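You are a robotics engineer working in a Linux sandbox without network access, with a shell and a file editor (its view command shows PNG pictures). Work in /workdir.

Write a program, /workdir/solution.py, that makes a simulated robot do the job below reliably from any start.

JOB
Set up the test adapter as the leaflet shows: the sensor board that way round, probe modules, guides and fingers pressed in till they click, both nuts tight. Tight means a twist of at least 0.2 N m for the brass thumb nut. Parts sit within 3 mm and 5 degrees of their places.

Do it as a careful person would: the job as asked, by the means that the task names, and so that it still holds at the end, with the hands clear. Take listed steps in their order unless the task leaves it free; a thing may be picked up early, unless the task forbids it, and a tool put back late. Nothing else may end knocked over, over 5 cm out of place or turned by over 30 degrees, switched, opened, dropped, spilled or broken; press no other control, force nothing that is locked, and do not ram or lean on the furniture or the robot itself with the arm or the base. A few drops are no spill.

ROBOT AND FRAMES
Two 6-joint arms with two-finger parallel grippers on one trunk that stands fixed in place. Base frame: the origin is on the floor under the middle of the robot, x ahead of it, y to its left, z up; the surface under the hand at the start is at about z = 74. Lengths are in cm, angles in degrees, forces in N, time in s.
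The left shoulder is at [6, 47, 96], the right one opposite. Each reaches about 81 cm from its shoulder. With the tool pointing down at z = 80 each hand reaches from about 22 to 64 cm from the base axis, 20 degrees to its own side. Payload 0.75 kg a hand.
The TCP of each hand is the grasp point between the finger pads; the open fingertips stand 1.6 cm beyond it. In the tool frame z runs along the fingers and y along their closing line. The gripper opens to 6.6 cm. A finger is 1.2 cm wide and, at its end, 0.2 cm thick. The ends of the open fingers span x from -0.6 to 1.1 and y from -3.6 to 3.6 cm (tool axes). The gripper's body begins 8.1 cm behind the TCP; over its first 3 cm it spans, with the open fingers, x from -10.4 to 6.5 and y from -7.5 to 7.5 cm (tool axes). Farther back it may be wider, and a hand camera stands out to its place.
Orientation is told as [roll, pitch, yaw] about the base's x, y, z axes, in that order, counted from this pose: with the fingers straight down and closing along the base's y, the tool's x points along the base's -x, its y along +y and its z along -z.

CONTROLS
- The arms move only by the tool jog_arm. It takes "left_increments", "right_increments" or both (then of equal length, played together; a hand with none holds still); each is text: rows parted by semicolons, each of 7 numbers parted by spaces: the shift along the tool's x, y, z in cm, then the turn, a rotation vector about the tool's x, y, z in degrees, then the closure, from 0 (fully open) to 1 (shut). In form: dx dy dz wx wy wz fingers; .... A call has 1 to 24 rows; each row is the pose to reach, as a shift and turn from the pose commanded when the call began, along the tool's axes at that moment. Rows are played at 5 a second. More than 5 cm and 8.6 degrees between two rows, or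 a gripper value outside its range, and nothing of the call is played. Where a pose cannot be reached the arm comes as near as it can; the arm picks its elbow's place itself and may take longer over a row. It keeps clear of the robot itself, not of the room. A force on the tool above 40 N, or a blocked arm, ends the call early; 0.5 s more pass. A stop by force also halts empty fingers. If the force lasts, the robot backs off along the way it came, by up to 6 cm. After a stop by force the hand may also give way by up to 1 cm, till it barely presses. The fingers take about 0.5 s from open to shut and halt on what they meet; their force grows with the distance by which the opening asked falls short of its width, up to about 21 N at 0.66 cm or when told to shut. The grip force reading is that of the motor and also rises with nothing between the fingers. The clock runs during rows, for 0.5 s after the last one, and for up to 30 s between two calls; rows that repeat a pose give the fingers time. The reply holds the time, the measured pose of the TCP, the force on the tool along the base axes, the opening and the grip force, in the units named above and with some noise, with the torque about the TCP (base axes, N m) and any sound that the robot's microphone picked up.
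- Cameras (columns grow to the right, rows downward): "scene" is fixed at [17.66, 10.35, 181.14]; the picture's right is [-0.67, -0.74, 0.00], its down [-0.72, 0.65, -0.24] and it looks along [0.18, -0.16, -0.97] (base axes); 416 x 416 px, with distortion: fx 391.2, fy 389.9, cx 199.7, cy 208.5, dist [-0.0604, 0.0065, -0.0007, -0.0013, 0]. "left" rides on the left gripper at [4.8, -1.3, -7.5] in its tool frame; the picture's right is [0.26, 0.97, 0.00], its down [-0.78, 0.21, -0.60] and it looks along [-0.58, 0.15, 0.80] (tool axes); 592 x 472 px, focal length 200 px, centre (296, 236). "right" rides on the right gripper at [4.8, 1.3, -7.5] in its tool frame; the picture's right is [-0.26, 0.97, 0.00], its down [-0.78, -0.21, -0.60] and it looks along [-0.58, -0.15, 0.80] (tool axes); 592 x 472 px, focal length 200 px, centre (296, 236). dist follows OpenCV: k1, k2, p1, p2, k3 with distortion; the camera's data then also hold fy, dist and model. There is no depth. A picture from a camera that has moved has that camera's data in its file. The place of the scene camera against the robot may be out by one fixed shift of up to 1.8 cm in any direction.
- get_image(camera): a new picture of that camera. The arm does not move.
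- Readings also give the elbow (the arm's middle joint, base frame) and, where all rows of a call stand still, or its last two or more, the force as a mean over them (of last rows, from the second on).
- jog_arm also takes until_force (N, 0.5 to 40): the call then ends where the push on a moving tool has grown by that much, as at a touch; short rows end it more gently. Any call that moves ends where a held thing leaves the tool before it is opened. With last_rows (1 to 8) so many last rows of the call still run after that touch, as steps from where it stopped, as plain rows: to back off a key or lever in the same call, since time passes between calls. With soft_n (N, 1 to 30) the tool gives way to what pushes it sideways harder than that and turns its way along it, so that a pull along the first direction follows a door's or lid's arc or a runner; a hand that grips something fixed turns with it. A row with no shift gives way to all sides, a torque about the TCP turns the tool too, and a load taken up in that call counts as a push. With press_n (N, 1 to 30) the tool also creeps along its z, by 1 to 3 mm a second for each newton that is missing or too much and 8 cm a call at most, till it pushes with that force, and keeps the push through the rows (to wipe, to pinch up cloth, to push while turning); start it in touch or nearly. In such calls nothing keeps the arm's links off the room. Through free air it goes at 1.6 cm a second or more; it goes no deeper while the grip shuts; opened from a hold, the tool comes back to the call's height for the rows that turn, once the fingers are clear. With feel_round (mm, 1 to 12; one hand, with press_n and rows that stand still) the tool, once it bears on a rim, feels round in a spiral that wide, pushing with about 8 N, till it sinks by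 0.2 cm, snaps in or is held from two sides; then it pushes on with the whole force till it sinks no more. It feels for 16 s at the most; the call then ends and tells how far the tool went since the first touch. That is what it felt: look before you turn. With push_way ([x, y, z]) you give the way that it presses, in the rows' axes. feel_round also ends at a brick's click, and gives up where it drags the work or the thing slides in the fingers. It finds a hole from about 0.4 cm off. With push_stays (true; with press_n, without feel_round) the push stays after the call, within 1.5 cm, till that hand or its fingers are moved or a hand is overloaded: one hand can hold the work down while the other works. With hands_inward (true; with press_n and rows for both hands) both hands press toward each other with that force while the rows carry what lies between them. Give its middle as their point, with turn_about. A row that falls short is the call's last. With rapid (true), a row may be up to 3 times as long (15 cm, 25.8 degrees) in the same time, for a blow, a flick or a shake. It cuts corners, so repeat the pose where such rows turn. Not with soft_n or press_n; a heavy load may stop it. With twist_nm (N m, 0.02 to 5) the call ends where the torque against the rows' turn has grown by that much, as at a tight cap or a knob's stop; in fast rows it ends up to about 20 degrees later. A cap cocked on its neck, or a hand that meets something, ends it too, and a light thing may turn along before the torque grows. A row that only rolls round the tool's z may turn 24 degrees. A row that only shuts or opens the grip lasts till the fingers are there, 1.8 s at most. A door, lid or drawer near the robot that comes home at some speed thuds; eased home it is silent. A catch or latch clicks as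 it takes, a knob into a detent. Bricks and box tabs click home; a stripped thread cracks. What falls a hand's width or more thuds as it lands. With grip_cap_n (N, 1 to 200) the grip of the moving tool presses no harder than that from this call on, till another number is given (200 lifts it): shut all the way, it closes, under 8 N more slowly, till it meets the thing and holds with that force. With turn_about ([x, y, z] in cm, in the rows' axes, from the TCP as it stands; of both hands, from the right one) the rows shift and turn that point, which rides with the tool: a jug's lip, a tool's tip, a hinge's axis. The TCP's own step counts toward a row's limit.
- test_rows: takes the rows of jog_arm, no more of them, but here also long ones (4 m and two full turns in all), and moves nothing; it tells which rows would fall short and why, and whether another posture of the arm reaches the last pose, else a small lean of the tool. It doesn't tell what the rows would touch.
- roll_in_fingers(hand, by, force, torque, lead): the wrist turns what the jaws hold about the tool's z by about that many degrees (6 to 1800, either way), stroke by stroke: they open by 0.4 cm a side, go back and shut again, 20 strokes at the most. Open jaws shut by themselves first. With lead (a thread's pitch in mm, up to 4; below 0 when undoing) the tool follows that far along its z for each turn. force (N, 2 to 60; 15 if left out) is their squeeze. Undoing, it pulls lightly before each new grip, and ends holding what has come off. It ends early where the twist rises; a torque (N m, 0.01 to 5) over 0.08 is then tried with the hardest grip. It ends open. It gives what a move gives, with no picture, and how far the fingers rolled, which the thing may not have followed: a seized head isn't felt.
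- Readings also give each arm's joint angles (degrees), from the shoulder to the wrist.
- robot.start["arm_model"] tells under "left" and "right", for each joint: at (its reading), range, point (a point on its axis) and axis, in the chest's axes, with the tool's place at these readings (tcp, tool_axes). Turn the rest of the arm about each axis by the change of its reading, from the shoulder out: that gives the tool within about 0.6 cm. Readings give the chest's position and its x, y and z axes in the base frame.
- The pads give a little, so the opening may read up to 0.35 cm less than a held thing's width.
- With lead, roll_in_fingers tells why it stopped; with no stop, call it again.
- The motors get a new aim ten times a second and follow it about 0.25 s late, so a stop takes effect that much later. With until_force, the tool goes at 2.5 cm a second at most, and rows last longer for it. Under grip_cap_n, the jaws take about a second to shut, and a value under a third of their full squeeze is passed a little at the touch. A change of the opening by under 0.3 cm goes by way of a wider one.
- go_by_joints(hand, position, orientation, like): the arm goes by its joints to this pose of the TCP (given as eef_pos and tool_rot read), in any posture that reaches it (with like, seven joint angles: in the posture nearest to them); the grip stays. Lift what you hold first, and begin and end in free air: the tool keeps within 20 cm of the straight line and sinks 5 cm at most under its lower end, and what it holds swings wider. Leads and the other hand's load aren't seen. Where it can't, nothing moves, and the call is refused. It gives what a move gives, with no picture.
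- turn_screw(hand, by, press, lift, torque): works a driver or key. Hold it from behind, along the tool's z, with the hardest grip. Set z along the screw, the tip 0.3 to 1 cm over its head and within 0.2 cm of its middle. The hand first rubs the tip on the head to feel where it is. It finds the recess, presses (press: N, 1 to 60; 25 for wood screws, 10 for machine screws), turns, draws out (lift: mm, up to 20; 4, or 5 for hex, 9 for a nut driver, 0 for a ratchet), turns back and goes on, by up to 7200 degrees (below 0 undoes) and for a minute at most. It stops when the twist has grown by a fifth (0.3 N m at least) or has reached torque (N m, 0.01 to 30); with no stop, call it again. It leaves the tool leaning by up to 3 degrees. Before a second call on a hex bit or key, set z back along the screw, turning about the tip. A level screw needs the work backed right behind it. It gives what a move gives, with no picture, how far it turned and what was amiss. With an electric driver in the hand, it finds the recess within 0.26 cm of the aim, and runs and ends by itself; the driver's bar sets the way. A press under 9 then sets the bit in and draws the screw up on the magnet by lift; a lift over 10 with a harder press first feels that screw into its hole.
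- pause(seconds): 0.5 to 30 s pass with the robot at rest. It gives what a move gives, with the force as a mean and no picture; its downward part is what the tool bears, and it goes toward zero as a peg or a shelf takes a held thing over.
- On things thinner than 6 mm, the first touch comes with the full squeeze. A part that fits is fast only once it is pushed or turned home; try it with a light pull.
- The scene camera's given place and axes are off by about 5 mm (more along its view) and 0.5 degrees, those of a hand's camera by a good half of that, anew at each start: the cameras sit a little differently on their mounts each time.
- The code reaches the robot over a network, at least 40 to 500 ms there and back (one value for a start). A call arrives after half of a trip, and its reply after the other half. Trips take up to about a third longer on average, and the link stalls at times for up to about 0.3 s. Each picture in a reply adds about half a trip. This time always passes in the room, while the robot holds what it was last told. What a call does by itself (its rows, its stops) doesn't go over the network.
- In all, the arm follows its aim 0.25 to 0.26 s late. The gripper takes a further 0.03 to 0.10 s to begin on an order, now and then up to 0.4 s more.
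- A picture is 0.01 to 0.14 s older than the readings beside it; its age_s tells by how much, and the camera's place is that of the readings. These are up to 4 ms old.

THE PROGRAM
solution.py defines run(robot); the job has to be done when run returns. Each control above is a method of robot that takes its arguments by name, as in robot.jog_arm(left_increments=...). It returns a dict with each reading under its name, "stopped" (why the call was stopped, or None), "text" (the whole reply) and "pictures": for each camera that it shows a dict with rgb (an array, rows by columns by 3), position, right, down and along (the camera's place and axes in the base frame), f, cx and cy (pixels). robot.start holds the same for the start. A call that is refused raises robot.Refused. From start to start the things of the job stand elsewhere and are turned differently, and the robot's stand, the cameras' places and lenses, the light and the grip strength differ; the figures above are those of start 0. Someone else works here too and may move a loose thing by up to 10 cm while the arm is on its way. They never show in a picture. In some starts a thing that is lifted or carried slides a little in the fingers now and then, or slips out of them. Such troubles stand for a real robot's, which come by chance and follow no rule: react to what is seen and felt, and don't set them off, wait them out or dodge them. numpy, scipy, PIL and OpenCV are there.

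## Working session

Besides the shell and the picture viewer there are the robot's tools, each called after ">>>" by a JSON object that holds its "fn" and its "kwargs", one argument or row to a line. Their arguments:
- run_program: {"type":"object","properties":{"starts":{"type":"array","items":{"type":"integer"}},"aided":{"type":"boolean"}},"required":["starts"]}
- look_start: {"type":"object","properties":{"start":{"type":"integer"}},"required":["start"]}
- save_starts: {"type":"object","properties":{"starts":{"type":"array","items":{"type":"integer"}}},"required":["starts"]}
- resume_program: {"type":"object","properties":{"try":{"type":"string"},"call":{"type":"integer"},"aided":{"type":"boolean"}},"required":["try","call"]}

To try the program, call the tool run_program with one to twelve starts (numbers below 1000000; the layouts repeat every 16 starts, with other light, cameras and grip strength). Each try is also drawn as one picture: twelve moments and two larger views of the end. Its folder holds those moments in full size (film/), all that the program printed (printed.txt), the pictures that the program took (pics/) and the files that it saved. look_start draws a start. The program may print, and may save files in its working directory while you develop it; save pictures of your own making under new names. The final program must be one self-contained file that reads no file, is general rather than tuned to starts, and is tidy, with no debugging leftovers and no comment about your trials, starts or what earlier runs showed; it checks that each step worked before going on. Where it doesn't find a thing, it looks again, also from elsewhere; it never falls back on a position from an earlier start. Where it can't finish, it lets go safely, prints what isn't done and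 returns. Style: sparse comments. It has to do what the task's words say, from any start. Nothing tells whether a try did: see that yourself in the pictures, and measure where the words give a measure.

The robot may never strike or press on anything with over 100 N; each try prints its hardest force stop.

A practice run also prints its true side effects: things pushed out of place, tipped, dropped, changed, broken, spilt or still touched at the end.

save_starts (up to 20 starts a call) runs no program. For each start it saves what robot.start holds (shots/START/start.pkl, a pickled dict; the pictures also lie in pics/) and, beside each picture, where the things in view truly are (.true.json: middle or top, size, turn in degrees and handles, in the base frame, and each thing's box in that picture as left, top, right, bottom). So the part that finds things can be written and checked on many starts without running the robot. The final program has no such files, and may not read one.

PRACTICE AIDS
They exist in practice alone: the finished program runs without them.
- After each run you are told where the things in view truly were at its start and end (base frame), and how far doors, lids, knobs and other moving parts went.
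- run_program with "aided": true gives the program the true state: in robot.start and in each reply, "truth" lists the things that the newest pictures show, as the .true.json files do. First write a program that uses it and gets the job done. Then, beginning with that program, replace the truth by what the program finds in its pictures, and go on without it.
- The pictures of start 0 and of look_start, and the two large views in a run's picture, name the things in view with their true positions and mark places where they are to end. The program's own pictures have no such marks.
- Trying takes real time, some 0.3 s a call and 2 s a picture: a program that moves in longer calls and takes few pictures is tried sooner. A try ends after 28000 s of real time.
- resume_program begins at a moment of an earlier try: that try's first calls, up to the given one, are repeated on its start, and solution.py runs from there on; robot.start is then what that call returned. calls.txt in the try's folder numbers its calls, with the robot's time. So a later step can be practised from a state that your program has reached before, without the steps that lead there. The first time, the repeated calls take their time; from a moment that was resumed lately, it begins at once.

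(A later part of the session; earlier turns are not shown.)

```bash
cd /workdir; cat src/c_arm.py src/d_parts.py
```

```text
# ------------------------------------------------------------------ the hand

OPEN = 6.6
TIP = np.array([0.25, 0.0, 1.68])
BLADE = np.array([(-0.23, 0.05, 1.7), (0.75, 0.05, 1.7), (-0.23, 0.25, 1.7), (0.75, 0.25, 1.7), (2.15, 0.45, -4.0),
                  (2.15, 2.67, -4.0), (-2.65, 0.7, -5.1), (-2.4, 0.75, -5.7), (-2.0, 2.7, -5.5)])
KNUCKLE = np.array([(x, d, z) for x, z in ((2.15, -4.0), (2.5, -4.7), (2.58, -5.4), (2.3, -5.8), (0, -5.9))
                    for d in (0.55, 2.75)])
SLIDE = np.array([(x, d, z) for x in (-1.9, 1.95) for d in (0.78, 2.75) for z in (-5.8, -7.4)])


def on_finger(points, width, sign):
    return (np.asarray(points, float) + [0, width / 2, 0]) * [1, sign, 1]


def finger_edges(width):
    shape = Shape()
    for sign in (-1, 1):
        shape.line(*on_finger([(0.71, 0.57, 1.72), (1.48, 1.97, -1.78)], width, sign))
        shape.line(*on_finger([(-0.23, 0.09, 1.72), (-2.41, 0.68, -4.28)], width, sign))
        shape.line(*on_finger([(0.71, 0.05, 1.72), (-0.23, 0.05, 1.72)], width, sign), 2.0)
    return shape


class Halt(Exception):
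    """A step did not work out."""


# ------------------------------------------------------------------- the arm

STIFFNESS = np.radians([77.0, 260.0, 220.0, 48.0, 80.0, 12.0])
LIMITS = np.array([[-170, 170], [-100, 68.8], [22, 160], [-168, 168], [-100, 121], [-168, 168]])


def pose_read(reply, side):
    turn = Rotation.from_euler('xyz', reply[side + '_tool_rot'], degrees=True).as_matrix()
    return frame(reply[side + '_eef_pos'], turn @ DOWN)


def gap(A, B):
    """Shift and turn from A to B along the base's axes."""
    return np.r_[B[:3, 3] - A[:3, 3], unrot(B[:3, :3] @ A[:3, :3].T)]


class Arm:
    """One arm. Poses are true ones: the readings with the joints' offsets added.

    Friction leaves each joint a dead band round its aim; lean tells at which end of it the joint rests.
    """

    def __init__(self, robot, side):
        self.robot, self.side = robot, side
        self.nominal = inv(pose_read(robot.start, side)) @ View(robot.start['pictures'][side]).pose
        self.errors, self.sounds = np.zeros(12), ''
        self.take(robot.start)
        self.aim, self.lean, self.lost = self.q.copy(), np.zeros(6), True
        self.trim, self.closure = np.zeros((2, 6)), 0.0

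    def take(self, reply):
        self.fuse(np.delete(reply[self.side + '_joint angles'], 2).astype(float), pose_read(reply, self.side))
        self.width = float(reply[self.side + '_width'])
        self.sounds += str(reply.get('heard') or '')
        self.reply = reply

    def fuse(self, q, T):
        weight = 1 / np.r_[[0.015] * 3, [0.05] * 3]
        A = np.vstack([jacobian(self.side, q) * weight[:, None], np.eye(6) / 0.08])
        self.q = q + np.linalg.lstsq(A, np.r_[gap(forward(self.side, q), T) * weight, np.zeros(6)], rcond=None)[0]

    @property
    def pose(self):
        return forward(self.side, self.q + self.errors[:6])

    def camera(self, errors=None):
        errors = self.errors if errors is None else errors
        return forward(self.side, self.q + errors[:6]) @ nudge(self.nominal, errors[6:])

    def joints(self, T, near=None):
        return joints_for(self.side, T, None if near is None else near + self.errors[:6]) - self.errors[:6]

    def view_of(self, picture):
        view = View(picture)
        self.fuse(self.q, view.pose @ inv(self.nominal))
        view.pose = nudge(self.nominal, self.errors[6:])
        mask = np.zeros_like(view.free)
        for part in (BLADE, KNUCKLE, SLIDE):
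            for sign in (-1, 1):
                outline = np.clip(view.project(on_finger(part, self.width, sign)), -5000, 5000)
                cv2.fillConvexPoly(mask, cv2.convexHull(np.rint(outline).astype(np.int32)), 1)
        view.free[cv2.dilate(mask, np.ones((7, 7), np.uint8)) > 0] = 0
        view.pose = self.camera()
        return view

    def look(self):
        return self.view_of(self.robot.get_image(camera=self.side)['pictures'][self.side])

    def band(self, q):
        """Middle and half width of each joint's dead band, which follow the arm's weight."""
        J = jacobian(self.side, q)
        elbow = 30.6 * np.sin(np.radians(q[1] + 11.2))
        wrist = norm(wrist_of(self.side, forward(self.side, q))[:2])
        sag = 0.12 + 0.02 * elbow + 0.0112 * wrist + 0.25 * max(-J[2, 4], 0)
        middle = np.array([0, -sag, -0.42, 1.1 * J[2, 3], 0.4 * J[2, 4], 0])
        return middle, np.array([0.13, 0.1 + 0.68 * sag, 0.4, 0.15, 0.19, 0.14])

    def send(self, aims, closures=None, **options):
        start = forward(self.side, self.aim)
        closures = [self.closure] * len(aims) if closures is None else closures
        rows = ';'.join(' '.join('%.4f' % v for v in np.r_[between(start, forward(self.side, q)), c])
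                        for q, c in zip(aims, closures))
        reply = self.robot.jog_arm(**{self.side + '_increments': rows}, **options)
        self.aim, self.closure = np.array(aims[-1]), closures[-1]
        self.take(reply)
        if reply['stopped'] or 'out of reach' in reply['text']:
            self.aim, self.lean, self.lost = self.q + self.band(self.q)[0], np.zeros(6), True
            return False
        return True

    def play(self, aims, **options):
        """Sends the aims in as many rows and calls as the limits ask for."""
        rows, last = [], self.aim
        for q in aims:
            step = gap(forward(self.side, last), forward(self.side, q))
            n = int(max(norm(step[:3]) / 4.5, norm(step[3:]) / 7.8, np.abs(q - last).max() / 12)) + 1
            rows += [last + (q - last) * k / n for k in range(1, n + 1)]
            last = q
        calls = -(-len(rows) // 24)
        return all(self.send(part, **options) for part in np.array_split(np.array(rows), calls))

    def regain(self):
        """Makes the commanded pose known again; the hand must be in free air."""
        aim = self.q + self.band(self.q)[0]
        aim[2] = max(aim[2], LIMITS[2, 0] + 4)
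        T = forward(self.side, aim)
        turn = Rotation.from_matrix(T[:3, :3] @ DOWN).as_euler('xyz', degrees=True)
        try:
            self.take(self.robot.go_by_joints(hand=self.side, position=T[:3, 3].tolist(), orientation=turn.tolist(),
                                              like=np.insert(aim, 2, 0).tolist()))
        except self.robot.Refused:
            return
        self.aim, self.lean, self.lost = aim, np.zeros(6), False

    def offset(self, q, lean):
        """How far the aim must lie from q for the joints to come to rest there from that side."""
        middle, half = self.band(q)
        return middle + 0.95 * half * lean + np.where(lean > 0, self.trim[1], self.trim[0]) * np.abs(lean)

    def follow(self, path, free=True, width=None):
        """Moves along joint angles, taking up each joint's dead band; a move through free air teaches the trim."""
        if self.lost:
            self.regain()
        aims, last, path, run = [], self.q, np.array(path), np.zeros(6)
        if width is not None:
            self.closure, aims = float(np.clip(1 - width / OPEN, 0, 1)), [self.aim] * 2
        for k, q in enumerate(path):
            ahead = path[min(k + 1, len(path) - 1):] - last
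            first = ahead[(np.abs(ahead) > 0.06).argmax(0), np.arange(6)]
            lean = np.where(np.abs(first) > 0.06, np.sign(first), self.lean)
            if k == 0 and (lean != self.lean)[:3].any():
                aims.append(last + 0.9 * self.offset(last, lean) + 0.1 * self.offset(last, self.lean))
            aims.append(q + self.offset(q, lean))
            run = np.where(lean == self.lean, run, 0) + np.abs(q - last)
            self.lean, last = lean, q
        if not self.play(aims):
            raise Halt('the %s arm was stopped on its way' % self.side)
        for j in np.flatnonzero((run > 0.25) & free):
            side = int(self.lean[j] > 0)
            self.trim[side, j] = np.clip(self.trim[side, j] + 0.5 * np.clip(last[j] - self.q[j], -0.5, 0.5), -0.8, 0.8)

    def above(self, T, height):
        """Joint angles over T from which every joint comes down to it from one definite side."""
        low = self.joints(T, self.q)
        step = self.joints(shifted(T, height * UP), low) - low
        return low + np.where(np.abs(step) < 0.3, np.where(step < -0.15, -0.3, 0.3), step)

    def rise(self, T, height):
        goal = self.above(T, height)
        self.follow([self.q + (goal - self.q) * t for t in (0.35, 0.7, 0.9, 1.0)])

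    def land(self, T, pace=0.25, free=False):
        """Comes over T first and then straight down to it."""
        height = max(self.pose[2, 3] - T[2, 3], 0.1)
        n = int(height / pace) + 1
        heights = height * (1 - np.arange(n + 1) / n)
        line = np.array([self.joints(shifted(T, h * UP), self.q) for h in heights])
        aside = np.clip((heights / height - 0.3) / 0.7, 0, 1)[:, None] * (self.q - line[0])
        self.follow((line + aside)[1:], free)

    def line_to(self, T, start=None, pace=2.5):
        """Joint angles along a straight line, easing in and out."""
        q = self.q if start is None else start
        A = forward(self.side, q + self.errors[:6])
        goal, step = self.joints(T, q), gap(A, T)
        return self.course(q, goal, [A[:3, 3], T[:3, 3]], pace) if norm(step[3:]) > 12 else self.straight(q, A, step, pace)

    def straight(self, q, A, step, pace):
        n, path = int(max(norm(step[:3]) / pace, norm(step[3:]) / 4) * 1.4) + 2, []
        for t in np.sin(np.arange(1, n + 1) / n * np.pi / 2):
            q = self.joints(frame(A[:3, 3] + t * step[:3], rot(t * step[3:]) @ A[:3, :3]), q)
            q[2] = max(q[2], LIMITS[2, 0] - 2)
            path.append(q)
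        return path

    def course(self, q0, q1, places, pace=3.5, turning=(0.0, 1.0)):
        """Joint angles that lead the TCP through the places while the wrist's joints turn evenly."""
        places = np.array(places)
        lengths = np.r_[0, np.cumsum(np.linalg.norm(np.diff(places, axis=0), axis=1) + 1e-6)]
        turn = np.abs(q1 - q0).max() / (turning[1] - turning[0])
        n = int(max(lengths[-1] / pace, turn / 7) * 1.25) + 3
        offsets, path, q = self.errors[:6], [], q0 + self.errors[:6]
        for s in np.arange(1, n) / n:
            t = s - 0.1 * np.sin(2 * np.pi * s)
            place = np.array([np.interp(t * lengths[-1], lengths, places[:, i]) for i in range(3)])
            q = np.r_[q[:3], (q0 + offsets + np.interp(t, turning, (0, 1)) * (q1 - q0))[3:]]
            for _ in range(12):
                wrist = wrist_of(self.side, frame(place, forward(self.side, q)[:3, :3]))
                wrist[:2] *= min(1.0, np.sqrt(max(60.15 ** 2 - wrist[2] ** 2, 1)) / norm(wrist[:2]))
                q[:3] += 0.7 * (arm_joints(wrist) - q[:3])
            path.append(q - offsets)
        return path + [q1]

    def move(self, T, pace=2.5, free=True):
        self.follow(self.line_to(T, pace=pace), free)

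    def way(self, T, height):
        """Joint angles that lead up to that height, across and down to T."""
        here, there = self.pose[:3, 3], T[:3, 3]
        top = [np.r_[p[:2], max(height, p[2])] for p in (here, there)]
        lengths = np.array([top[0][2] - here[2], norm(top[1] - top[0]), top[1][2] - there[2]]) + 0.5
        turning = np.cumsum(lengths)[:2] / lengths.sum() + np.array([-0.3, 0.3]) * lengths[[0, 2]] / lengths.sum()
        return self.course(self.q, self.joints(T), [here, *top, there], turning=turning)

    def fingers(self, width, rows=3):
        closure = float(np.clip(1 - width / OPEN, 0, 1))
        self.send([self.aim] * rows, [closure] * rows)

    def ramp(self, aim, rows=3):
        if not self.play([self.aim + (aim - self.aim) * k / rows for k in range(1, rows + 1)]):
            raise Halt('the %s arm was stopped while it pushed' % self.side)

    def clicked(self):
        return self.sounds.rfind('snap') > self.sounds.rfind('pop')

    def outward(self):
        return unit(np.r_[self.pose[:2, 3] - sided(self.side, frame(SHOULDER))[:2, 3], 0])

    def load(self, force, at):
        """The change of aim with which the joints bear on a point with that force."""
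        J = jacobian(self.side, self.q + self.errors[:6])
        moment = np.cross(at - self.pose[:3, 3], force)
        return (np.degrees(J[:3].T @ force) + J[3:].T @ moment) / 100 / STIFFNESS


class Rig:
    """Learns the joints' offsets, the cameras' mounts and the base plate's place from pictures of the plate."""

    def __init__(self, arms, base):
        self.arms = arms
        own = np.r_[0.5, 0.5, 0.5, 3.5, 3.5, 3.5, 0.3, 0.3, 0.35, 0.25, 0.25, 0.25]
        self.state = np.r_[np.zeros(24), base[:3, 3], yaw_of(base)]
        self.cov = np.diag(np.r_[own, own, 1.2, 1.2, 0.03, 2.5] ** 2)

    def base(self, state=None):
        state = self.state if state is None else state
        return frame(state[24:27], rz(state[27]))

    def own(self, arm, state):
        k = 12 * self.arms.index(arm)
        return state[k:k + 12]

    def linear(self, seen):
        now = seen(self.state)
        return now, np.array([between(now, seen(self.state + 0.01 * e)) for e in np.eye(28)]).T / 0.01

    def update(self, seen, measured, noise):
        start = self.state
        for _ in range(2):
            now, H = self.linear(seen)
            gain = self.cov @ H.T @ np.linalg.inv(H @ self.cov @ H.T + noise)
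            self.state = start + gain @ (between(now, measured) + H @ (self.state - start))
        self.cov = self.cov - gain @ H @ self.cov
        for arm in self.arms:
            arm.errors = self.own(arm, self.state).copy()

    def doubt(self, arm, T):
        """Covariance of a thing's pose as this arm's camera would tell it."""
        H = self.linear(lambda state: inv(arm.camera(self.own(arm, state))) @ T)[1]
        return H @ self.cov @ H.T

    def learn_mount(self, arm, picture):
        view = View(picture)
        view.pose, T = np.eye(4), inv(arm.nominal)
        weak = carried(spread([0.4] * 3, [0.3] * 3), T)
        fit = locate(view, finger_edges(arm.width), T, weak)
        if fit.share > 0.75:
            self.update(lambda state: inv(nudge(arm.nominal, self.own(arm, state)[6:])), fit.pose,
                        np.linalg.inv(fit.info) + np.diag(np.square([0.02, 0.02, 0.02, 0.1, 0.1, 0.1])))
        return fit.share > 0.75

    def learn_base(self, arm, view, shape, others=()):
        """Fits the base plate in this view; returns its pose there, or None."""
        def seen(state):
            return inv(arm.camera(self.own(arm, state))) @ self.base(state)

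        flex = carried(spread([0.07] * 3, [0.12] * 3), inv(arm.pose) @ self.base())
        H = self.linear(seen)[1]
        cov = H @ self.cov @ H.T + np.linalg.inv(flex)
        search = locate if np.sqrt(np.diag(cov)[:3].max()) > 0.2 else lambda *a: refine(*a[:3], *a[2:], (4, 3, 2, 2))
        fit = search(view, shape, self.base(), np.linalg.inv(2 * cov), others)
        if fit.share < 0.45 or fit.count < 25:
            return None
        measured = inv(view.pose) @ fit.pose
        self.update(seen, measured, 2 * np.linalg.inv(fit.info) + np.linalg.inv(flex))
        view.pose = arm.camera()
        return view.pose @ measured


# ----------------------------------------------------------------- the parts
# Each frame has x across the thing, y along it to the left, and z = 0 at the face it rests on.

STUD, STUD_TOP = 9.5, 8.39
SHORT, PLATE, TALL, BRIDGE = 1.8, 0.8, 3.0, 1.0


def base_shape():
    shape = Shape().box((0, 0), (8.99, 22.92), -2.22, 0, foot=0, sides=0.4)
    for k in range(6):
        shape.rect((0, (2.5 - k) * 1.9), (1.98, 1.21), 0, 0.7)
    for i in (-1, 1):
        shape.drum((0, i * STUD), 0.385, 0, 6.5, top=0, foot=0.5).drum((0, i * STUD), 0.37, 6.5, STUD_TOP, foot=0)
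        shape.box((0, i * 12.57), (2.39, 2.22), -2.22, -1.73, foot=0, sides=0)
    return shape


def module_shape():
    return Shape().box((0, 0), (2.58, 1.49), 0, 1.38).solid((0, 0), (1.75, 0.75), 1.38, 2.5).solid((0, 0), (1.55, 0.8), -0.7, 0)


def guide_shape():
    shape = Shape().solid((0, 0), (3.18, 1.18), 0, 1.0).solid((0, 0), (3.18, 0.45), 0, 1.57)
    shape.solid((0, 0), (1.9, 0.55), -0.6, 0)
    outline = [(-0.59, 0), (-0.59, 1.0), (-0.22, 1.57), (0.22, 1.57), (0.59, 1.0), (0.59, 0)]
    for k, (y, z) in enumerate(outline):
        shape.line((-1.59, y, z), (1.59, y, z), 1.0 if z < 0.5 else 0.6)
        for x in (-1.59, 1.59):
            shape.line((x, y, z), (x, *outline[k - 1]))
    return shape


def tube_shape(radius, height):
    return Shape().drum((0, 0), radius, 0, height).ring((0, 0), 0.45, height, 0.6)


def nut_shape():
    return Shape().drum((0, 0), 1.25, 0.4, 1.4).drum((0, 0), 0.75, 0, 0.4, 0, 0, 0).ring((0, 0), 0.42, 1.4, 0.6)


def carrier_shape():
    shape = Shape().box((0, 0), (5.6, 21.6), 0, PLATE, foot=0.6).rect((0, 0), (3.08, 11.52), PLATE)
    shape.boxes.clear()
    for i in (-1, 1):
        shape.solid((0, i * 8.28), (5.6, 5.04), 0, PLATE).solid((i * 2.17, 0), (1.26, 12.0), 0, PLATE)
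        shape.rect((0, i * 6.84), (2.02, 0.66), PLATE).ring((0, i * STUD), 0.43, PLATE)
        shape.line((i * 2.81, -6.1, 1.25), (i * 2.81, 6.1, 1.25), 0.4).solid((i * 2.6, 0), (0.4, 12.3), PLATE, 1.2)
    return shape


def board_shape():
    shape = Shape().box((0, 0), (4.6, 12.4), 0, 0.16, foot=0.3, sides=0)
    return shape.box((0, 0), (2.39, 3.0), 0.16, 1.56, foot=0.6).box((0, -5.42), (3.17, 0.79), 0.16, 1.16)


def bridge_shape():
    shape = Shape().box((0, 0), (3.6, 21.6), 0, BRIDGE, foot=0.6)
    for y, radius in ((-STUD, 0.43), (-4.2, 0.32), (0, 0.32), (4.2, 0.32), (STUD, 0.43)):
        shape.ring((0, y), radius, BRIDGE)
    return shape


def pin_shape(length):
    shape = Shape().drum((0, 0), 0.78, 0, 1.4, foot=0.7).drum((0, 0), 0.28, 0.55 - length, 0, top=0, foot=0)
    return shape.drum((0, 0), 0.1, -length, 0.55 - length, top=0, sides=2.0, foot=1.0, flare=0.18)


def tray_shape():
    return Shape().box((0, 0), (9.97, 17.95), 0, 1.2, foot=0.6)


def block_shape():
    return Shape().box((0, 0), (5.0, 12.0), 0, 4.2, foot=0.6)


def leaflet_shape():
    shape = Shape()
    for k in range(3):
        shape.solid((0.4 + 3.5 * k, 0), (0.6, 42), 7 * k, 7 * k + 7)
    return shape
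```

```bash
cd /workdir; cat src/e_plan.py src/g_hands.py
```

```text
# ------------------------------------------------------------ grips and room

PAD = np.array([0.5, 0.0, 1.3])
TIP_CORNERS = np.array([(-0.6, 0.0, 1.66), (1.1, 0.0, 1.66)])


def hull(points):
    return np.asarray(points), np.unique(ConvexHull(points).equations.round(5), axis=0)


FINGER = [hull(np.vstack([corners((-0.6, 1.1), (0, 0.22), (1.66,)), corners((-2.8, 2.5), (0.4, 2.95), (-4.3, -5.9))])),
          hull(SLIDE)]
BODY = [hull(corners(*span)) for span in (
    ((-2.3, 2.1), (-7.6, 7.6), (-9.9, -7.3)), ((2.0, 6.6), (0.1, 2.9), (-9.4, -6.8)),
    ((-4.0, 3.2), (-3.4, 3.4), (-23.0, -9.8)), ((-11.5, -4.0), (-2.5, 2.5), (-13.7, -9.3)))]


def skin(shape):
    """Points on the edges and faces of a shape's solids."""
    if not hasattr(shape, 'skin'):
        points = []
        for low, high in shape.boxes:
            for axis in range(3):
                for step in (0.2, 0.7):
                    spans = [np.linspace(a, b, int((b - a) / step) + 2) if (k == axis) == (step < 0.5) else (a, b)
                             for k, (a, b) in enumerate(zip(low, high))]
                    points.append(corners(*spans))
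        for x, y, z0, z1, r in shape.drums:
            turn = np.linspace(0, 2 * np.pi, int(r * 20) + 4)
            points += [np.c_[x + r * np.cos(turn), y + r * np.sin(turn), np.full(len(turn), z)]
                       for z in np.linspace(z0, z1, int((z1 - z0) / 0.35) + 2)]
        shape.skin = np.vstack(points)
    return shape.skin


def distance_to(shape, points):
    nearest = np.full(len(points), np.inf)
    for low, high in shape.boxes:
        nearest = np.minimum(nearest, np.maximum(low - points, points - high).max(1))
    for x, y, z0, z1, r in shape.drums:
        aside = np.hypot(points[:, 0] - x, points[:, 1] - y) - r
        nearest = np.minimum(nearest, np.max([aside, z0 - points[:, 2], points[:, 2] - z1], 0))
    return nearest


class Room:
    """The solids of some things and the table, to keep the hand clear of."""

    def __init__(self, placed):
        self.placed = placed
        self.points = np.vstack([np.zeros((1, 3))] + [apply(T, skin(shape)) for shape, T in placed])

    def clearance(self, side, T, width):
        """How far the fingers and the hand's body are from the nearest solid."""
        local = apply(inv(T), self.points)
        local = local[(np.abs(local[:, 1]) < 10) & (np.abs(local[:, 0] + 2.5) < 11.5) & (local[:, 2] < 4)]
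        near = local[(np.abs(local[:, 0]) < 4) & (local[:, 2] > -9)]
        near[:, 1] = np.abs(near[:, 1]) - width / 2
        back = local[local[:, 2] < -4] * [1, -1 if side == 'left' else 1, 1]
        fingers, body = (min([3.0] + [(points @ faces[:, :3].T + faces[:, 3]).max(1).min() for _, faces in hulls
                                      if len(points)]) for points, hulls in ((near, FINGER), (back, BODY)))
        tips = apply(T, np.vstack([on_finger(FINGER[0][0], width, sign) for sign in (-1, 1)]))
        for shape, pose in self.placed:
            if norm(pose[:2, 3] - T[:2, 3]) < 16:
                fingers = min(fingers, distance_to(shape, apply(inv(pose), tips)).min())
        mirrored = np.vstack([points for points, _ in BODY]) * [1, -1 if side == 'left' else 1, 1]
        return min(fingers, tips[:, 2].min() - TABLE), min(body, apply(T, mirrored)[:, 2].min() - TABLE)

    def distance(self, shape, T):
        """How far a shape at that pose is from the nearest solid."""
        near = self.points[np.abs(self.points - T[:3, 3]).max(1) < np.abs(skin(shape)).max() * 1.5 + 5]
        return min(5.0, distance_to(shape, apply(inv(T), near)).min()) if len(near) else 5.0


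class Grip:
    """A way to hold a thing: the tool's pose in the thing's frame, and the width between the pads."""

    def __init__(self, point, floor, heading, tilt, width, cost, back):
        R = leaning(heading, tilt)
        place = point - (R @ PAD + back * rz(heading)[:, 0])[:2]
        self.pose = frame(np.r_[place, floor - (TIP_CORNERS @ R.T)[:, 2].min()], R)
        self.heading, self.tilt, self.width, self.cost = heading, tilt, width, cost + (tilt / 45) ** 4


def grips(floor, heading, width, cost=0.0, point=(0.0, 0.0), back=0.0, tilts=range(15, 56, 4)):
    """Grips at all tilts; floor is the height of the fingers' lowest corner."""
    return [Grip(np.array(point), floor, heading, tilt, width, cost, back) for tilt in tilts]


def strain(arm, T):
    """How awkward a pose is for the arm; endless where it is out of reach."""
    if not 20 < norm(wrist_of(arm.side, T)) < 62.5:
        return np.inf
    q = arm.joints(T)
    margin = np.minimum(q - LIMITS[:, 0], LIMITS[:, 1] - q).min()
    if margin < 0:
        return np.inf
    return (max(0, 40 - q[2]) / 10) ** 2 + (max(0, 20 - abs(q[4])) / 10) ** 2 + max(0, 1 - margin / 5) \
        + (q[3] / 130) ** 2 + (q[5] / 170) ** 2


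def tightness(fingers, body):
    if fingers < -0.1 or body < 0.3:
        return np.inf
    return 4 * max(0, 0.3 - fingers) + 15 * max(0, -fingers) + 2 * max(0, 1.2 - body) ** 2


def stance(arm, kind, pose, grip, room, spare, rise, bound=np.inf):
    """The cheapest tool pose for this grip on a thing at that pose, with its cost."""
    poses = [pose @ turn @ grip.pose for turn in kind.turns]
    best = bound, None
    for cost, T in sorted(((strain(arm, T), T) for T in poses), key=lambda option: option[0]):
        if cost >= best[0]:
            break
        cost = max(cost, strain(arm, shifted(T, rise * UP)))
        cost += tightness(*room.clearance(arm.side, T, grip.width + spare)) if cost < best[0] else 0
        best = (cost, T) if cost < best[0] else best
    return best if best[1] is not None else (np.inf, None)


# --------------------------------------------------------- kinds and their seats

class Rest:
    """A way for a thing to lie; pose leads from a level frame on its support to the thing's own."""

    def __init__(self, pose, spots, grips, span, steady=True):
        self.pose, self.spots, self.grips, self.span, self.steady = pose, spots, grips, span, steady


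class Kind:
    """A sort of part: its shape, the turns that leave it the same, and the ways it can lie, upright first."""

    def __init__(self, name, shape, spots, grips=(), turns=(0, 180), steady=True):
        self.name, self.shape, self.turns = name, shape, [frame(turn=rz(angle)) for angle in turns]
        self.round, self.foot = len(turns) > 2, -skin(shape)[:, 2].min()
        span = 0 if self.round else 360 // len(turns)
        self.rests = [Rest(frame(self.foot * UP), [(colour, points + self.foot * UP, weight)
                                                   for colour, points, weight in spots], grips, span, steady)]

    def fallen(self, colour, size, turns):
        """Adds the ways in which a small part of that body size may lie after a fall."""
        for turn in turns:
            middle = turn @ (0, 0, size[2] / 2)
            pose = frame(np.r_[-middle[:2], -(skin(self.shape) @ turn.T)[:, 2].min()], turn)
            extent, height = np.abs(turn @ size), middle[2] + pose[2, 3]
            inverted, own = turn[2, 2] < -0.5, []
            for heading in (0, 90, 180, 270):
                along = abs(rz(heading)[:, 1] @ turn[:, 2]) > 0.5
                if not along or np.ptp(skin(self.shape)[:, 2]) < size[2] + 0.1:
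                    own += grips(max(0.12, height - 0.8), heading, np.abs(rz(heading)[:, 1]) @ extent, 1.0 * along,
                                 tilts=range(-43, 56, 7))
            for grip in own:
                grip.pose = inv(pose) @ grip.pose
            self.rests.append(Rest(pose, blob(colour, extent[:2], height), own,
                                   0 if inverted and self.round else 180 if inverted else 360, not inverted))
        return self


class Thing:
    """A part on the table; astray tells that it isn't where pose says."""

    def __init__(self, kind, pose, holder=None):
        self.kind, self.pose, self.holder, self.rest = kind, pose, holder, kind.rests[0]
        self.astray = self.done = False


def blob(colour, size, z):
    """The coloured spots of a small part."""
    around = rim((0, 0), np.add(size, 1.7), z)
    return [(colour, patch((0, 0), np.multiply(size, 0.85), z), 2.0), (colour, around, -1.0), ('mat', around, 0.5)]


def slab(colour, size, z, inner=None):
    """The coloured spots of a large part."""
    inner = patch((0, 0), size, z, (3, 10)) if inner is None else inner
    return [(colour, inner, 2.0), ('mat', rim((0, 0), np.add(size, 2.2), z / 2, 24), 1.0)]


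ROUND = range(-180, 180, 12)
ON_SIDE, ON_END, INVERTED = rx(90), ry(90), rx(180)
POCKETS = corners((-2.9, 2.9), (7.2, 2.4, -2.4, -7.2), (1.2,))
STANDS = corners((0,), (4.5, 0, -4.5), (4.2,))

LEAFLET = Kind('leaflet', leaflet_shape(), [
    ('white', patch((2.5, 0), (3, 40), 0, (3, 16)), 2.0), ('mat', patch((-1.2, 0), (0, 40), 0, (1, 16)), 1.5),
    ('mat', corners((1.0,), (-24, -23, 23, 24), (0,)), 0.7)], turns=(0,))
BASE = Kind('base', base_shape(), [('white', patch((0, 0), (9, 23), 0, (4, 10)), 2.0),
                                   ('mat', rim((0, 0), np.array([11.5, 25.5]), -1, 24), 1.5)])
TRAY = Kind('tray', tray_shape(), slab('black', (10, 18), 1.2, np.vstack([
    patch((0, 0), (0, 18), 1.2, (1, 8)), patch((0, 0), (10, 14.4), 1.2, (4, 3))])))
STAND = Kind('finger stand', block_shape(), slab('black', (5.8, 12.8), 4.0, corners((-1.8, 1.8), range(-5, 6, 2), (3.6,)))
             + [('black', STANDS + 1.3 * UP, -0.4)])
CARRIER = Kind('carrier', carrier_shape(), slab('white', (5.6, 21.6), PLATE, np.vstack([
    corners((-1.9, 0, 1.9), (-10, -8.3, -6.6, 6.6, 8.3, 10), (PLATE,)), corners((-2.2, 2.2), range(-4, 5, 2), (PLATE,))]))
    + [('white', patch((0, 0), (0, 10), 0.4, (1, 5)), -0.7)],
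    grips(0.1, 0, 5.04, point=(0, 8.28)) + grips(0.1, 0, 5.04, point=(0, -8.28)))
BOARD = Kind('sensor board', board_shape(), [
    ('green', corners((-1.5, 0, 1.5), (-3.7, -2.5, 2.3, 3.8, 5.3), (0.16,)), 2.0),
    ('green', rim((0, 0), np.array([6.2, 14]), 0), -1.0), ('white', patch((0, 0), (2, 2.6), 1.5, (2, 2)), 0.5),
    ('blue', patch((0, -5.4), (3, 0), 1, (3, 1)), 1.0)],
    sum((grips(0.4, heading + half, width, cost) for half in (0, 180)
         for heading, width, cost in ((0, 3.0, 0), (90, 2.4, 0), (38.6, 3.84, 0.5), (-38.6, 3.84, 0.5))), []), (0,))
BAR = Kind('bar', bridge_shape(), slab('brown', (3.6, 21.6), BRIDGE),
           sum((grips(0.1, 90, 3.6, 0.3 * s, (0, -s)) for s in (0, 2, 3, 4, 6)), []))
MODULE_GRIPS = grips(0.3, 60, 2.98, back=0.35) + grips(0.3, -60, 2.98, back=0.35) \
    + grips(0.85, 0, 1.5, 1.0, back=0.4) + grips(0.85, 90, 2.6, 0.5, back=0.4)
RED, BLUE, YELLOW = (Kind(colour + ' probe module', module_shape(), blob(colour, (2.6, 1.5), 0.7), MODULE_GRIPS)
                     .fallen(colour, (2.6, 1.5, 1.4), (ON_SIDE, ON_END, INVERTED)) for colour in ('red', 'blue', 'yellow'))
GUIDE = Kind('guide', guide_shape(), blob('black', (3.2, 1.2), 0.7), grips(0.15, 0, 1.2) + grips(0.2, 90, 3.2)
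             + grips(0.15, 69.6, 3.39, 0.5) + grips(0.15, -69.6, 3.39, 0.5)).fallen('black', (3.2, 1.2, 1.2), (ON_SIDE, ON_END))
SHORT_SLEEVE = Kind('short sleeve', tube_shape(0.82, SHORT), blob('black', (1.6, 1.6), 0.9), grips(0.4, 0, 1.64),
                    ROUND).fallen('black', (1.64, 1.64, SHORT), (ON_SIDE,))
TALL_SLEEVE = Kind('tall sleeve', tube_shape(0.82, TALL), [
    ('white', rim((0, 0), np.ones(2), TALL, 8), 2.0), ('white', rim((0, 0), np.full(2, 3.2), TALL), -1.0),
    ('mat', rim((0, 0), np.full(2, 4.4), 1.5), 0.5)], grips(1.3, 0, 1.64), ROUND).fallen('grey', (1.64, 1.64, TALL), (ON_SIDE,))
NUT = Kind('nut', nut_shape(), blob('yellow', (2.3, 2.3), 0.9), grips(0.3, 0, 2.5), ROUND) \
    .fallen('yellow', (2.5, 2.5, 1.4), (ON_SIDE, INVERTED))
WHITE_PIN, ORANGE_PIN = (Kind(name + ' finger', pin_shape(length), blob(colour, (1.5, 1.5), 0.9), grips(0.25, 0, 1.6), ROUND, False)
                         .fallen(colour, (1.6, 1.6, 1.4), (ON_SIDE, INVERTED))
                         for name, colour, length in (('white', 'grey', 3.8), ('orange', 'orange', 2.4)))


class Seat:
    """A part's place on the base plate.

    The part may first touch at entry above it, is led down by reach from there, and is in its hole once it
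    has sunk by depth. The fingers need room down to release above the seat.
    """

    def __init__(self, kind, y, z, way, entry, reach, depth, release=0.0, host=None):
        self.kind, self.pose, self.way, self.host = kind, frame((0, y, z)), way, host
        self.entry, self.reach, self.depth, self.release = entry, reach, depth, release
        self.thing, self.filled = None, False


def leaflet_steps():
    deck, top = SHORT + PLATE, SHORT + PLATE + TALL + BRIDGE
    return [
        [Seat(kind, (2.5 - k) * 1.9, 0, 'click', 0.7, 0.1, 0.22, 0.4)
         for k, kind in enumerate((RED, BLUE, YELLOW, YELLOW, RED, BLUE))],
        [Seat(SHORT_SLEEVE, y, 0, 'thread_on', STUD_TOP, 0.6, 0.35, 0.1) for y in (-STUD, STUD)],
        [Seat(CARRIER, 0, SHORT, 'span', STUD_TOP - SHORT, 0.5, 0.3, 0.3)],
        [Seat(GUIDE, y, deck, 'click', 0.6, 0.1, 0.22, host=CARRIER) for y in (-6.84, 6.84)],
        [Seat(BOARD, 0, deck, 'lay', 1.6, 1.65, 1.35, host=CARRIER)],
        [Seat(TALL_SLEEVE, y, deck, 'thread_on', STUD_TOP - deck, 0.6, 0.35, 0.1) for y in (-STUD, STUD)],
        [Seat(BAR, 0, top - BRIDGE, 'span', STUD_TOP - top + BRIDGE, 0.5, 0.3, 0.3)],
        [Seat(NUT, y, top, 'thread_on', STUD_TOP - top, 0.6, 0.3, 0.8) for y in (-STUD, STUD)],
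        [Seat(kind, y, top, 'click', kind.foot, 0.6, 0.4, host=BAR)
         for kind, y in ((WHITE_PIN, 4.2), (ORANGE_PIN, 0), (WHITE_PIN, -4.2))]]


# ------------------------------------------------------- picking and carrying

class Hold:
    """A planned or made grip on a thing; pose is the thing's in the tool's frame, and goal where it is to go.

    With a rest, the goal is a place on the table on the way; without, it is the seat in the base plate's frame.
    """

    def __init__(self, arm, thing, grip, source, goal, rest=None):
        self.arm, self.thing, self.grip, self.source, self.goal, self.rest = arm, thing, grip, source, goal, rest
        self.pose, self.failed = inv(grip.pose), False

    @property
    def place(self):
        return self.arm.pose @ self.pose

    def tool(self, T):
        return T @ inv(self.pose)


class Hands(Bench):
    """Chooses grips, picks things up and puts them down."""

    def stances(self, thing, pose, grips, spare, rise):
        """For each arm and grip that suit the thing at that pose: the cost and the tool's pose."""
        room = Room(self.placed(thing) + [(thing.kind.shape, pose)])
        found = {(arm, grip): stance(arm, thing.kind, pose, grip, room, spare, rise) for arm in self.arms for grip in grips}
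        return {key: (cost + key[1].cost, T) for key, (cost, T) in found.items() if T is not None}

    def cheapest(self, thing, pose, ends, spare, bound=np.inf):
        """Of the grips that suit one end of a move, the best for the thing at that pose too."""
        room, best = Room(self.placed(thing) + [(thing.kind.shape, pose)]), (bound, None)
        for (arm, grip), (cost, there) in sorted(ends.items(), key=lambda item: item[1][0]):
            if cost < best[0]:
                more, here = stance(arm, thing.kind, pose, grip, room, spare, 4, best[0] - cost)
                best = (cost + more, (arm, grip, here, there)) if here is not None else best
        return best if best[1] else (np.inf, None)

    def free_places(self, thing, rest):
        """Poses on the bare mat, well clear of the other things."""
        room, poses = Room(self.placed(thing)), []
        outline = apply(rest.pose, skin(thing.kind.shape)[::7]) * [1, 1, 0]
        outline = np.vstack([outline + step for step in corners((-1.5, 1.5), (-1.5, 1.5), (0,))])
        for place in corners(np.arange(29, 52, 4.4), np.arange(-30, 31, 5), (TABLE,)):
            for yaw in range(0, max(rest.span, 1), 30):
                level = frame(place, rz(yaw))
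                if apply(level, outline)[:, 0].min() > 23 and tint(self.scene, 'mat', apply(level, outline)[None])[0] > 0.9 \
                        and room.distance(thing.kind.shape, level @ rest.pose) > 3.5:
                    poses.append(level @ rest.pose)
        return poses

    def plan(self, thing, seat):
        """The next move of a thing: to its seat, or else to a place on the table from which it can go there."""
        base = self.rig.base()
        goal = base @ shifted(seat.pose, seat.release * UP)
        at_seat = {thing.rest: self.stances(thing, goal, thing.rest.grips, 0.3, seat.entry + 1.6 - seat.release)}
        cost, direct = self.cheapest(thing, thing.pose, at_seat[thing.rest], 1.2)
        dbg('plan', thing.kind.name, 'direct %.2f' % cost, direct and (direct[0].side, direct[1].heading, direct[1].tilt))
        best = None
        if direct:
            arm, grip, source, there = direct
            best = Hold(arm, thing, grip, source, shifted(inv(base) @ there @ inv(grip.pose), -seat.release * UP))
        if cost < 5:
            return best
        cost, at_source = cost - 2.5, self.stances(thing, thing.pose, thing.rest.grips, 1.2, 4)
        for rest in [rest for rest in thing.kind.rests if rest.steady and at_source]:
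            if rest not in at_seat:
                at_seat[rest] = self.stances(thing, goal, rest.grips, 0.3, seat.entry + 1.6 - seat.release)
            for pose in self.free_places(thing, rest) if at_seat[rest] else ():
                way = 0.02 * (norm(pose[:2, 3] - thing.pose[:2, 3]) + norm(pose[:2, 3] - goal[:2, 3]))
                second = way + self.cheapest(thing, pose, at_seat[rest], 1.2, cost - way)[0]
                first, move = self.cheapest(thing, pose, at_source, 1.2, cost - second) if second < cost else (0, None)
                if move:
                    arm, grip, there, source = move
                    cost, best = first + second, Hold(arm, thing, grip, source, there @ inv(grip.pose), rest)
            if best and best.rest:
                break
        if best is None:
            raise Halt('no grip leads the %s to its seat' % thing.kind.name)
        dbg('  staged %.2f' % cost, best.arm.side, best.grip.heading, best.grip.tilt, best.goal[:3, 3], '%.0f' % yaw_of(best.goal))
        return best

    def touch_down(self, arm, T):
        """Comes down to T through free air, a second time if it ends too far off."""
        arm.land(T, 0.4, True)
        if norm(gap(arm.pose, T)[:3]) > 0.14:
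            dbg('  reland', gap(arm.pose, T))
            miss = gap(arm.pose, T)[:3]
            arm.rise(T, 1.3)
            arm.land(shifted(T, 0.4 * miss), 0.3)

    def pick(self, hold, lift):
        arm, thing, grip = hold.arm, hold.thing, hold.grip
        own, planned = inv(thing.pose) @ hold.source, hold.source
        arm.fingers(min(grip.width + 1.2, OPEN), 1)
        T = planned
        for _ in range(2):
            self.go(arm, shifted(T, 4 * UP))
            self.sight(arm, thing)
            T, before = thing.pose @ own, T
            if norm(gap(before, T)[:2]) < 0.9:
                break
        if strain(arm, T) == np.inf or min(Room(self.placed()).clearance(arm.side, T, grip.width + 1.0)) < -0.25:
            raise Halt('the %s needs another grip' % thing.kind.name)
        self.touch_down(arm, T)
        arm.fingers(0, 4)
        dbg('grip', '%.2f of %.2f' % (arm.width, grip.width), gap(arm.pose, T))
        if not -0.5 < arm.width - grip.width < 0.25:
            arm.fingers(min(grip.width + 1.2, OPEN))
            thing.astray, thing.holder = arm.width < 0.5, thing.holder
            raise Halt('the grip on the %s went wrong' % thing.kind.name)
        hold.pose = shifted(inv(grip.pose), (apply(inv(arm.pose) @ T, PAD) - PAD) * [1, 0, 1])
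        self.hold, thing.holder = hold, None
        arm.move(shifted(arm.pose, lift * UP), 1.5)
        self.inspect(arm.look())

    def inspect(self, view):
        """Measures how the thing sits between the pads, where it can slide and pivot."""
        hold, pad = self.hold, frame(PAD)
        if hold.arm.width < hold.grip.width - 0.9:
            raise Halt('the %s has left the fingers' % hold.thing.kind.name)
        own = hold.grip.pose @ pad
        prior = nudge(pad, between(pad, hold.pose @ own) * [1, 0, 1, 0, 1, 0]) @ inv(own)
        fits = []
        for slide, pivot in ((0.12, 3.0), (0.4, 10.0)):
            cov = np.linalg.inv(carried(spread(slide, 0.03, slide, 0.25, pivot, 0.25), inv(pad) @ prior))
            cov[5, 5] += 4.0 * (hold.grip.heading % 90 != 0)
            fits.append(locate(view, hold.thing.kind.shape, hold.arm.pose @ prior, np.linalg.inv(cov), self.placed()))
        fit = fits[fits[1].share > fits[0].share + 0.1 and fits[1].count > fits[0].count]
        hold.pose = inv(hold.arm.pose) @ fit.pose
        dbg('  held %.2f %.2f n %d' % (fits[0].share, fits[1].share, fit.count), between(pad, hold.pose @ own), hold.arm.width, snap('held', view, [(hold.thing.kind.shape, fit.pose)]))

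    def let_go(self, pose, spare):
        """Opens the fingers by that much and draws the hand back; the thing is then at that pose."""
        hold, arm = self.hold, self.hold.arm
        arm.fingers(min(hold.grip.width + spare, OPEN))
        hold.thing.pose, hold.thing.rest, self.hold = pose, hold.rest or hold.thing.kind.rests[0], None
        arm.move(shifted(arm.pose, 2 * UP - 2 * arm.pose[:3, 2]), 1.5)

    def put_down(self):
        hold, arm = self.hold, self.hold.arm
        self.go(arm, hold.tool(shifted(hold.goal, 2.5 * UP)))
        self.inspect(arm.look())
        T = hold.tool(hold.goal)
        T = shifted(T, max(0.0, TABLE - apply(T, TIP_CORNERS)[:, 2].min()) * UP)
        arm.land(shifted(T, -0.12 * UP))
        dbg('put', gap(arm.pose, T), arm.reply[arm.side + '_ft_force'])
        self.let_go(shifted(hold.goal, (hold.place - hold.goal)[:3, 3] * [1, 1, 0]), 1.2)

    def set_aside(self):
        """Puts the held thing on the table, as near as the grip allows."""
        hold = self.hold
        ends = {(hold.arm, hold.grip): (0.0, None)}
        for rest in hold.thing.kind.rests:
            for pose in sorted(self.free_places(hold.thing, rest), key=lambda T: norm(gap(T, hold.place)[:2])):
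                move = self.cheapest(hold.thing, pose, ends, 1.2, 6.0)[1]
                if move:
                    hold.goal, hold.rest = move[2] @ inv(hold.grip.pose), rest
                    return self.put_down()
        raise Halt('there is no room for the %s' % hold.thing.kind.name)

    def recover(self):
        """Brings the hand into free air after a mishap and notes whether it still holds anything."""
        arm, hold = self.active, self.hold
        if arm is None:
            return
        arm.take(self.robot.pause(seconds=1.0))
        if hold and arm.width < hold.grip.width - 0.9:
            hold.thing.pose, hold.thing.astray, self.hold = hold.place, True, None
        on_stud = self.hold and norm(hold.place[:2, 3] - self.rig.base()[:2, 3]) < 11
        rise = self.rig.base()[2, 3] + STUD_TOP + hold.thing.kind.foot + 1.2 - hold.place[2, 3] if on_stud else 0
        arm.move(shifted(arm.pose, np.clip(max(rise, 83 - arm.pose[2, 3]), 1.5, 11) * UP), 1.2)
        if self.hold:
            self.inspect(arm.look())
```

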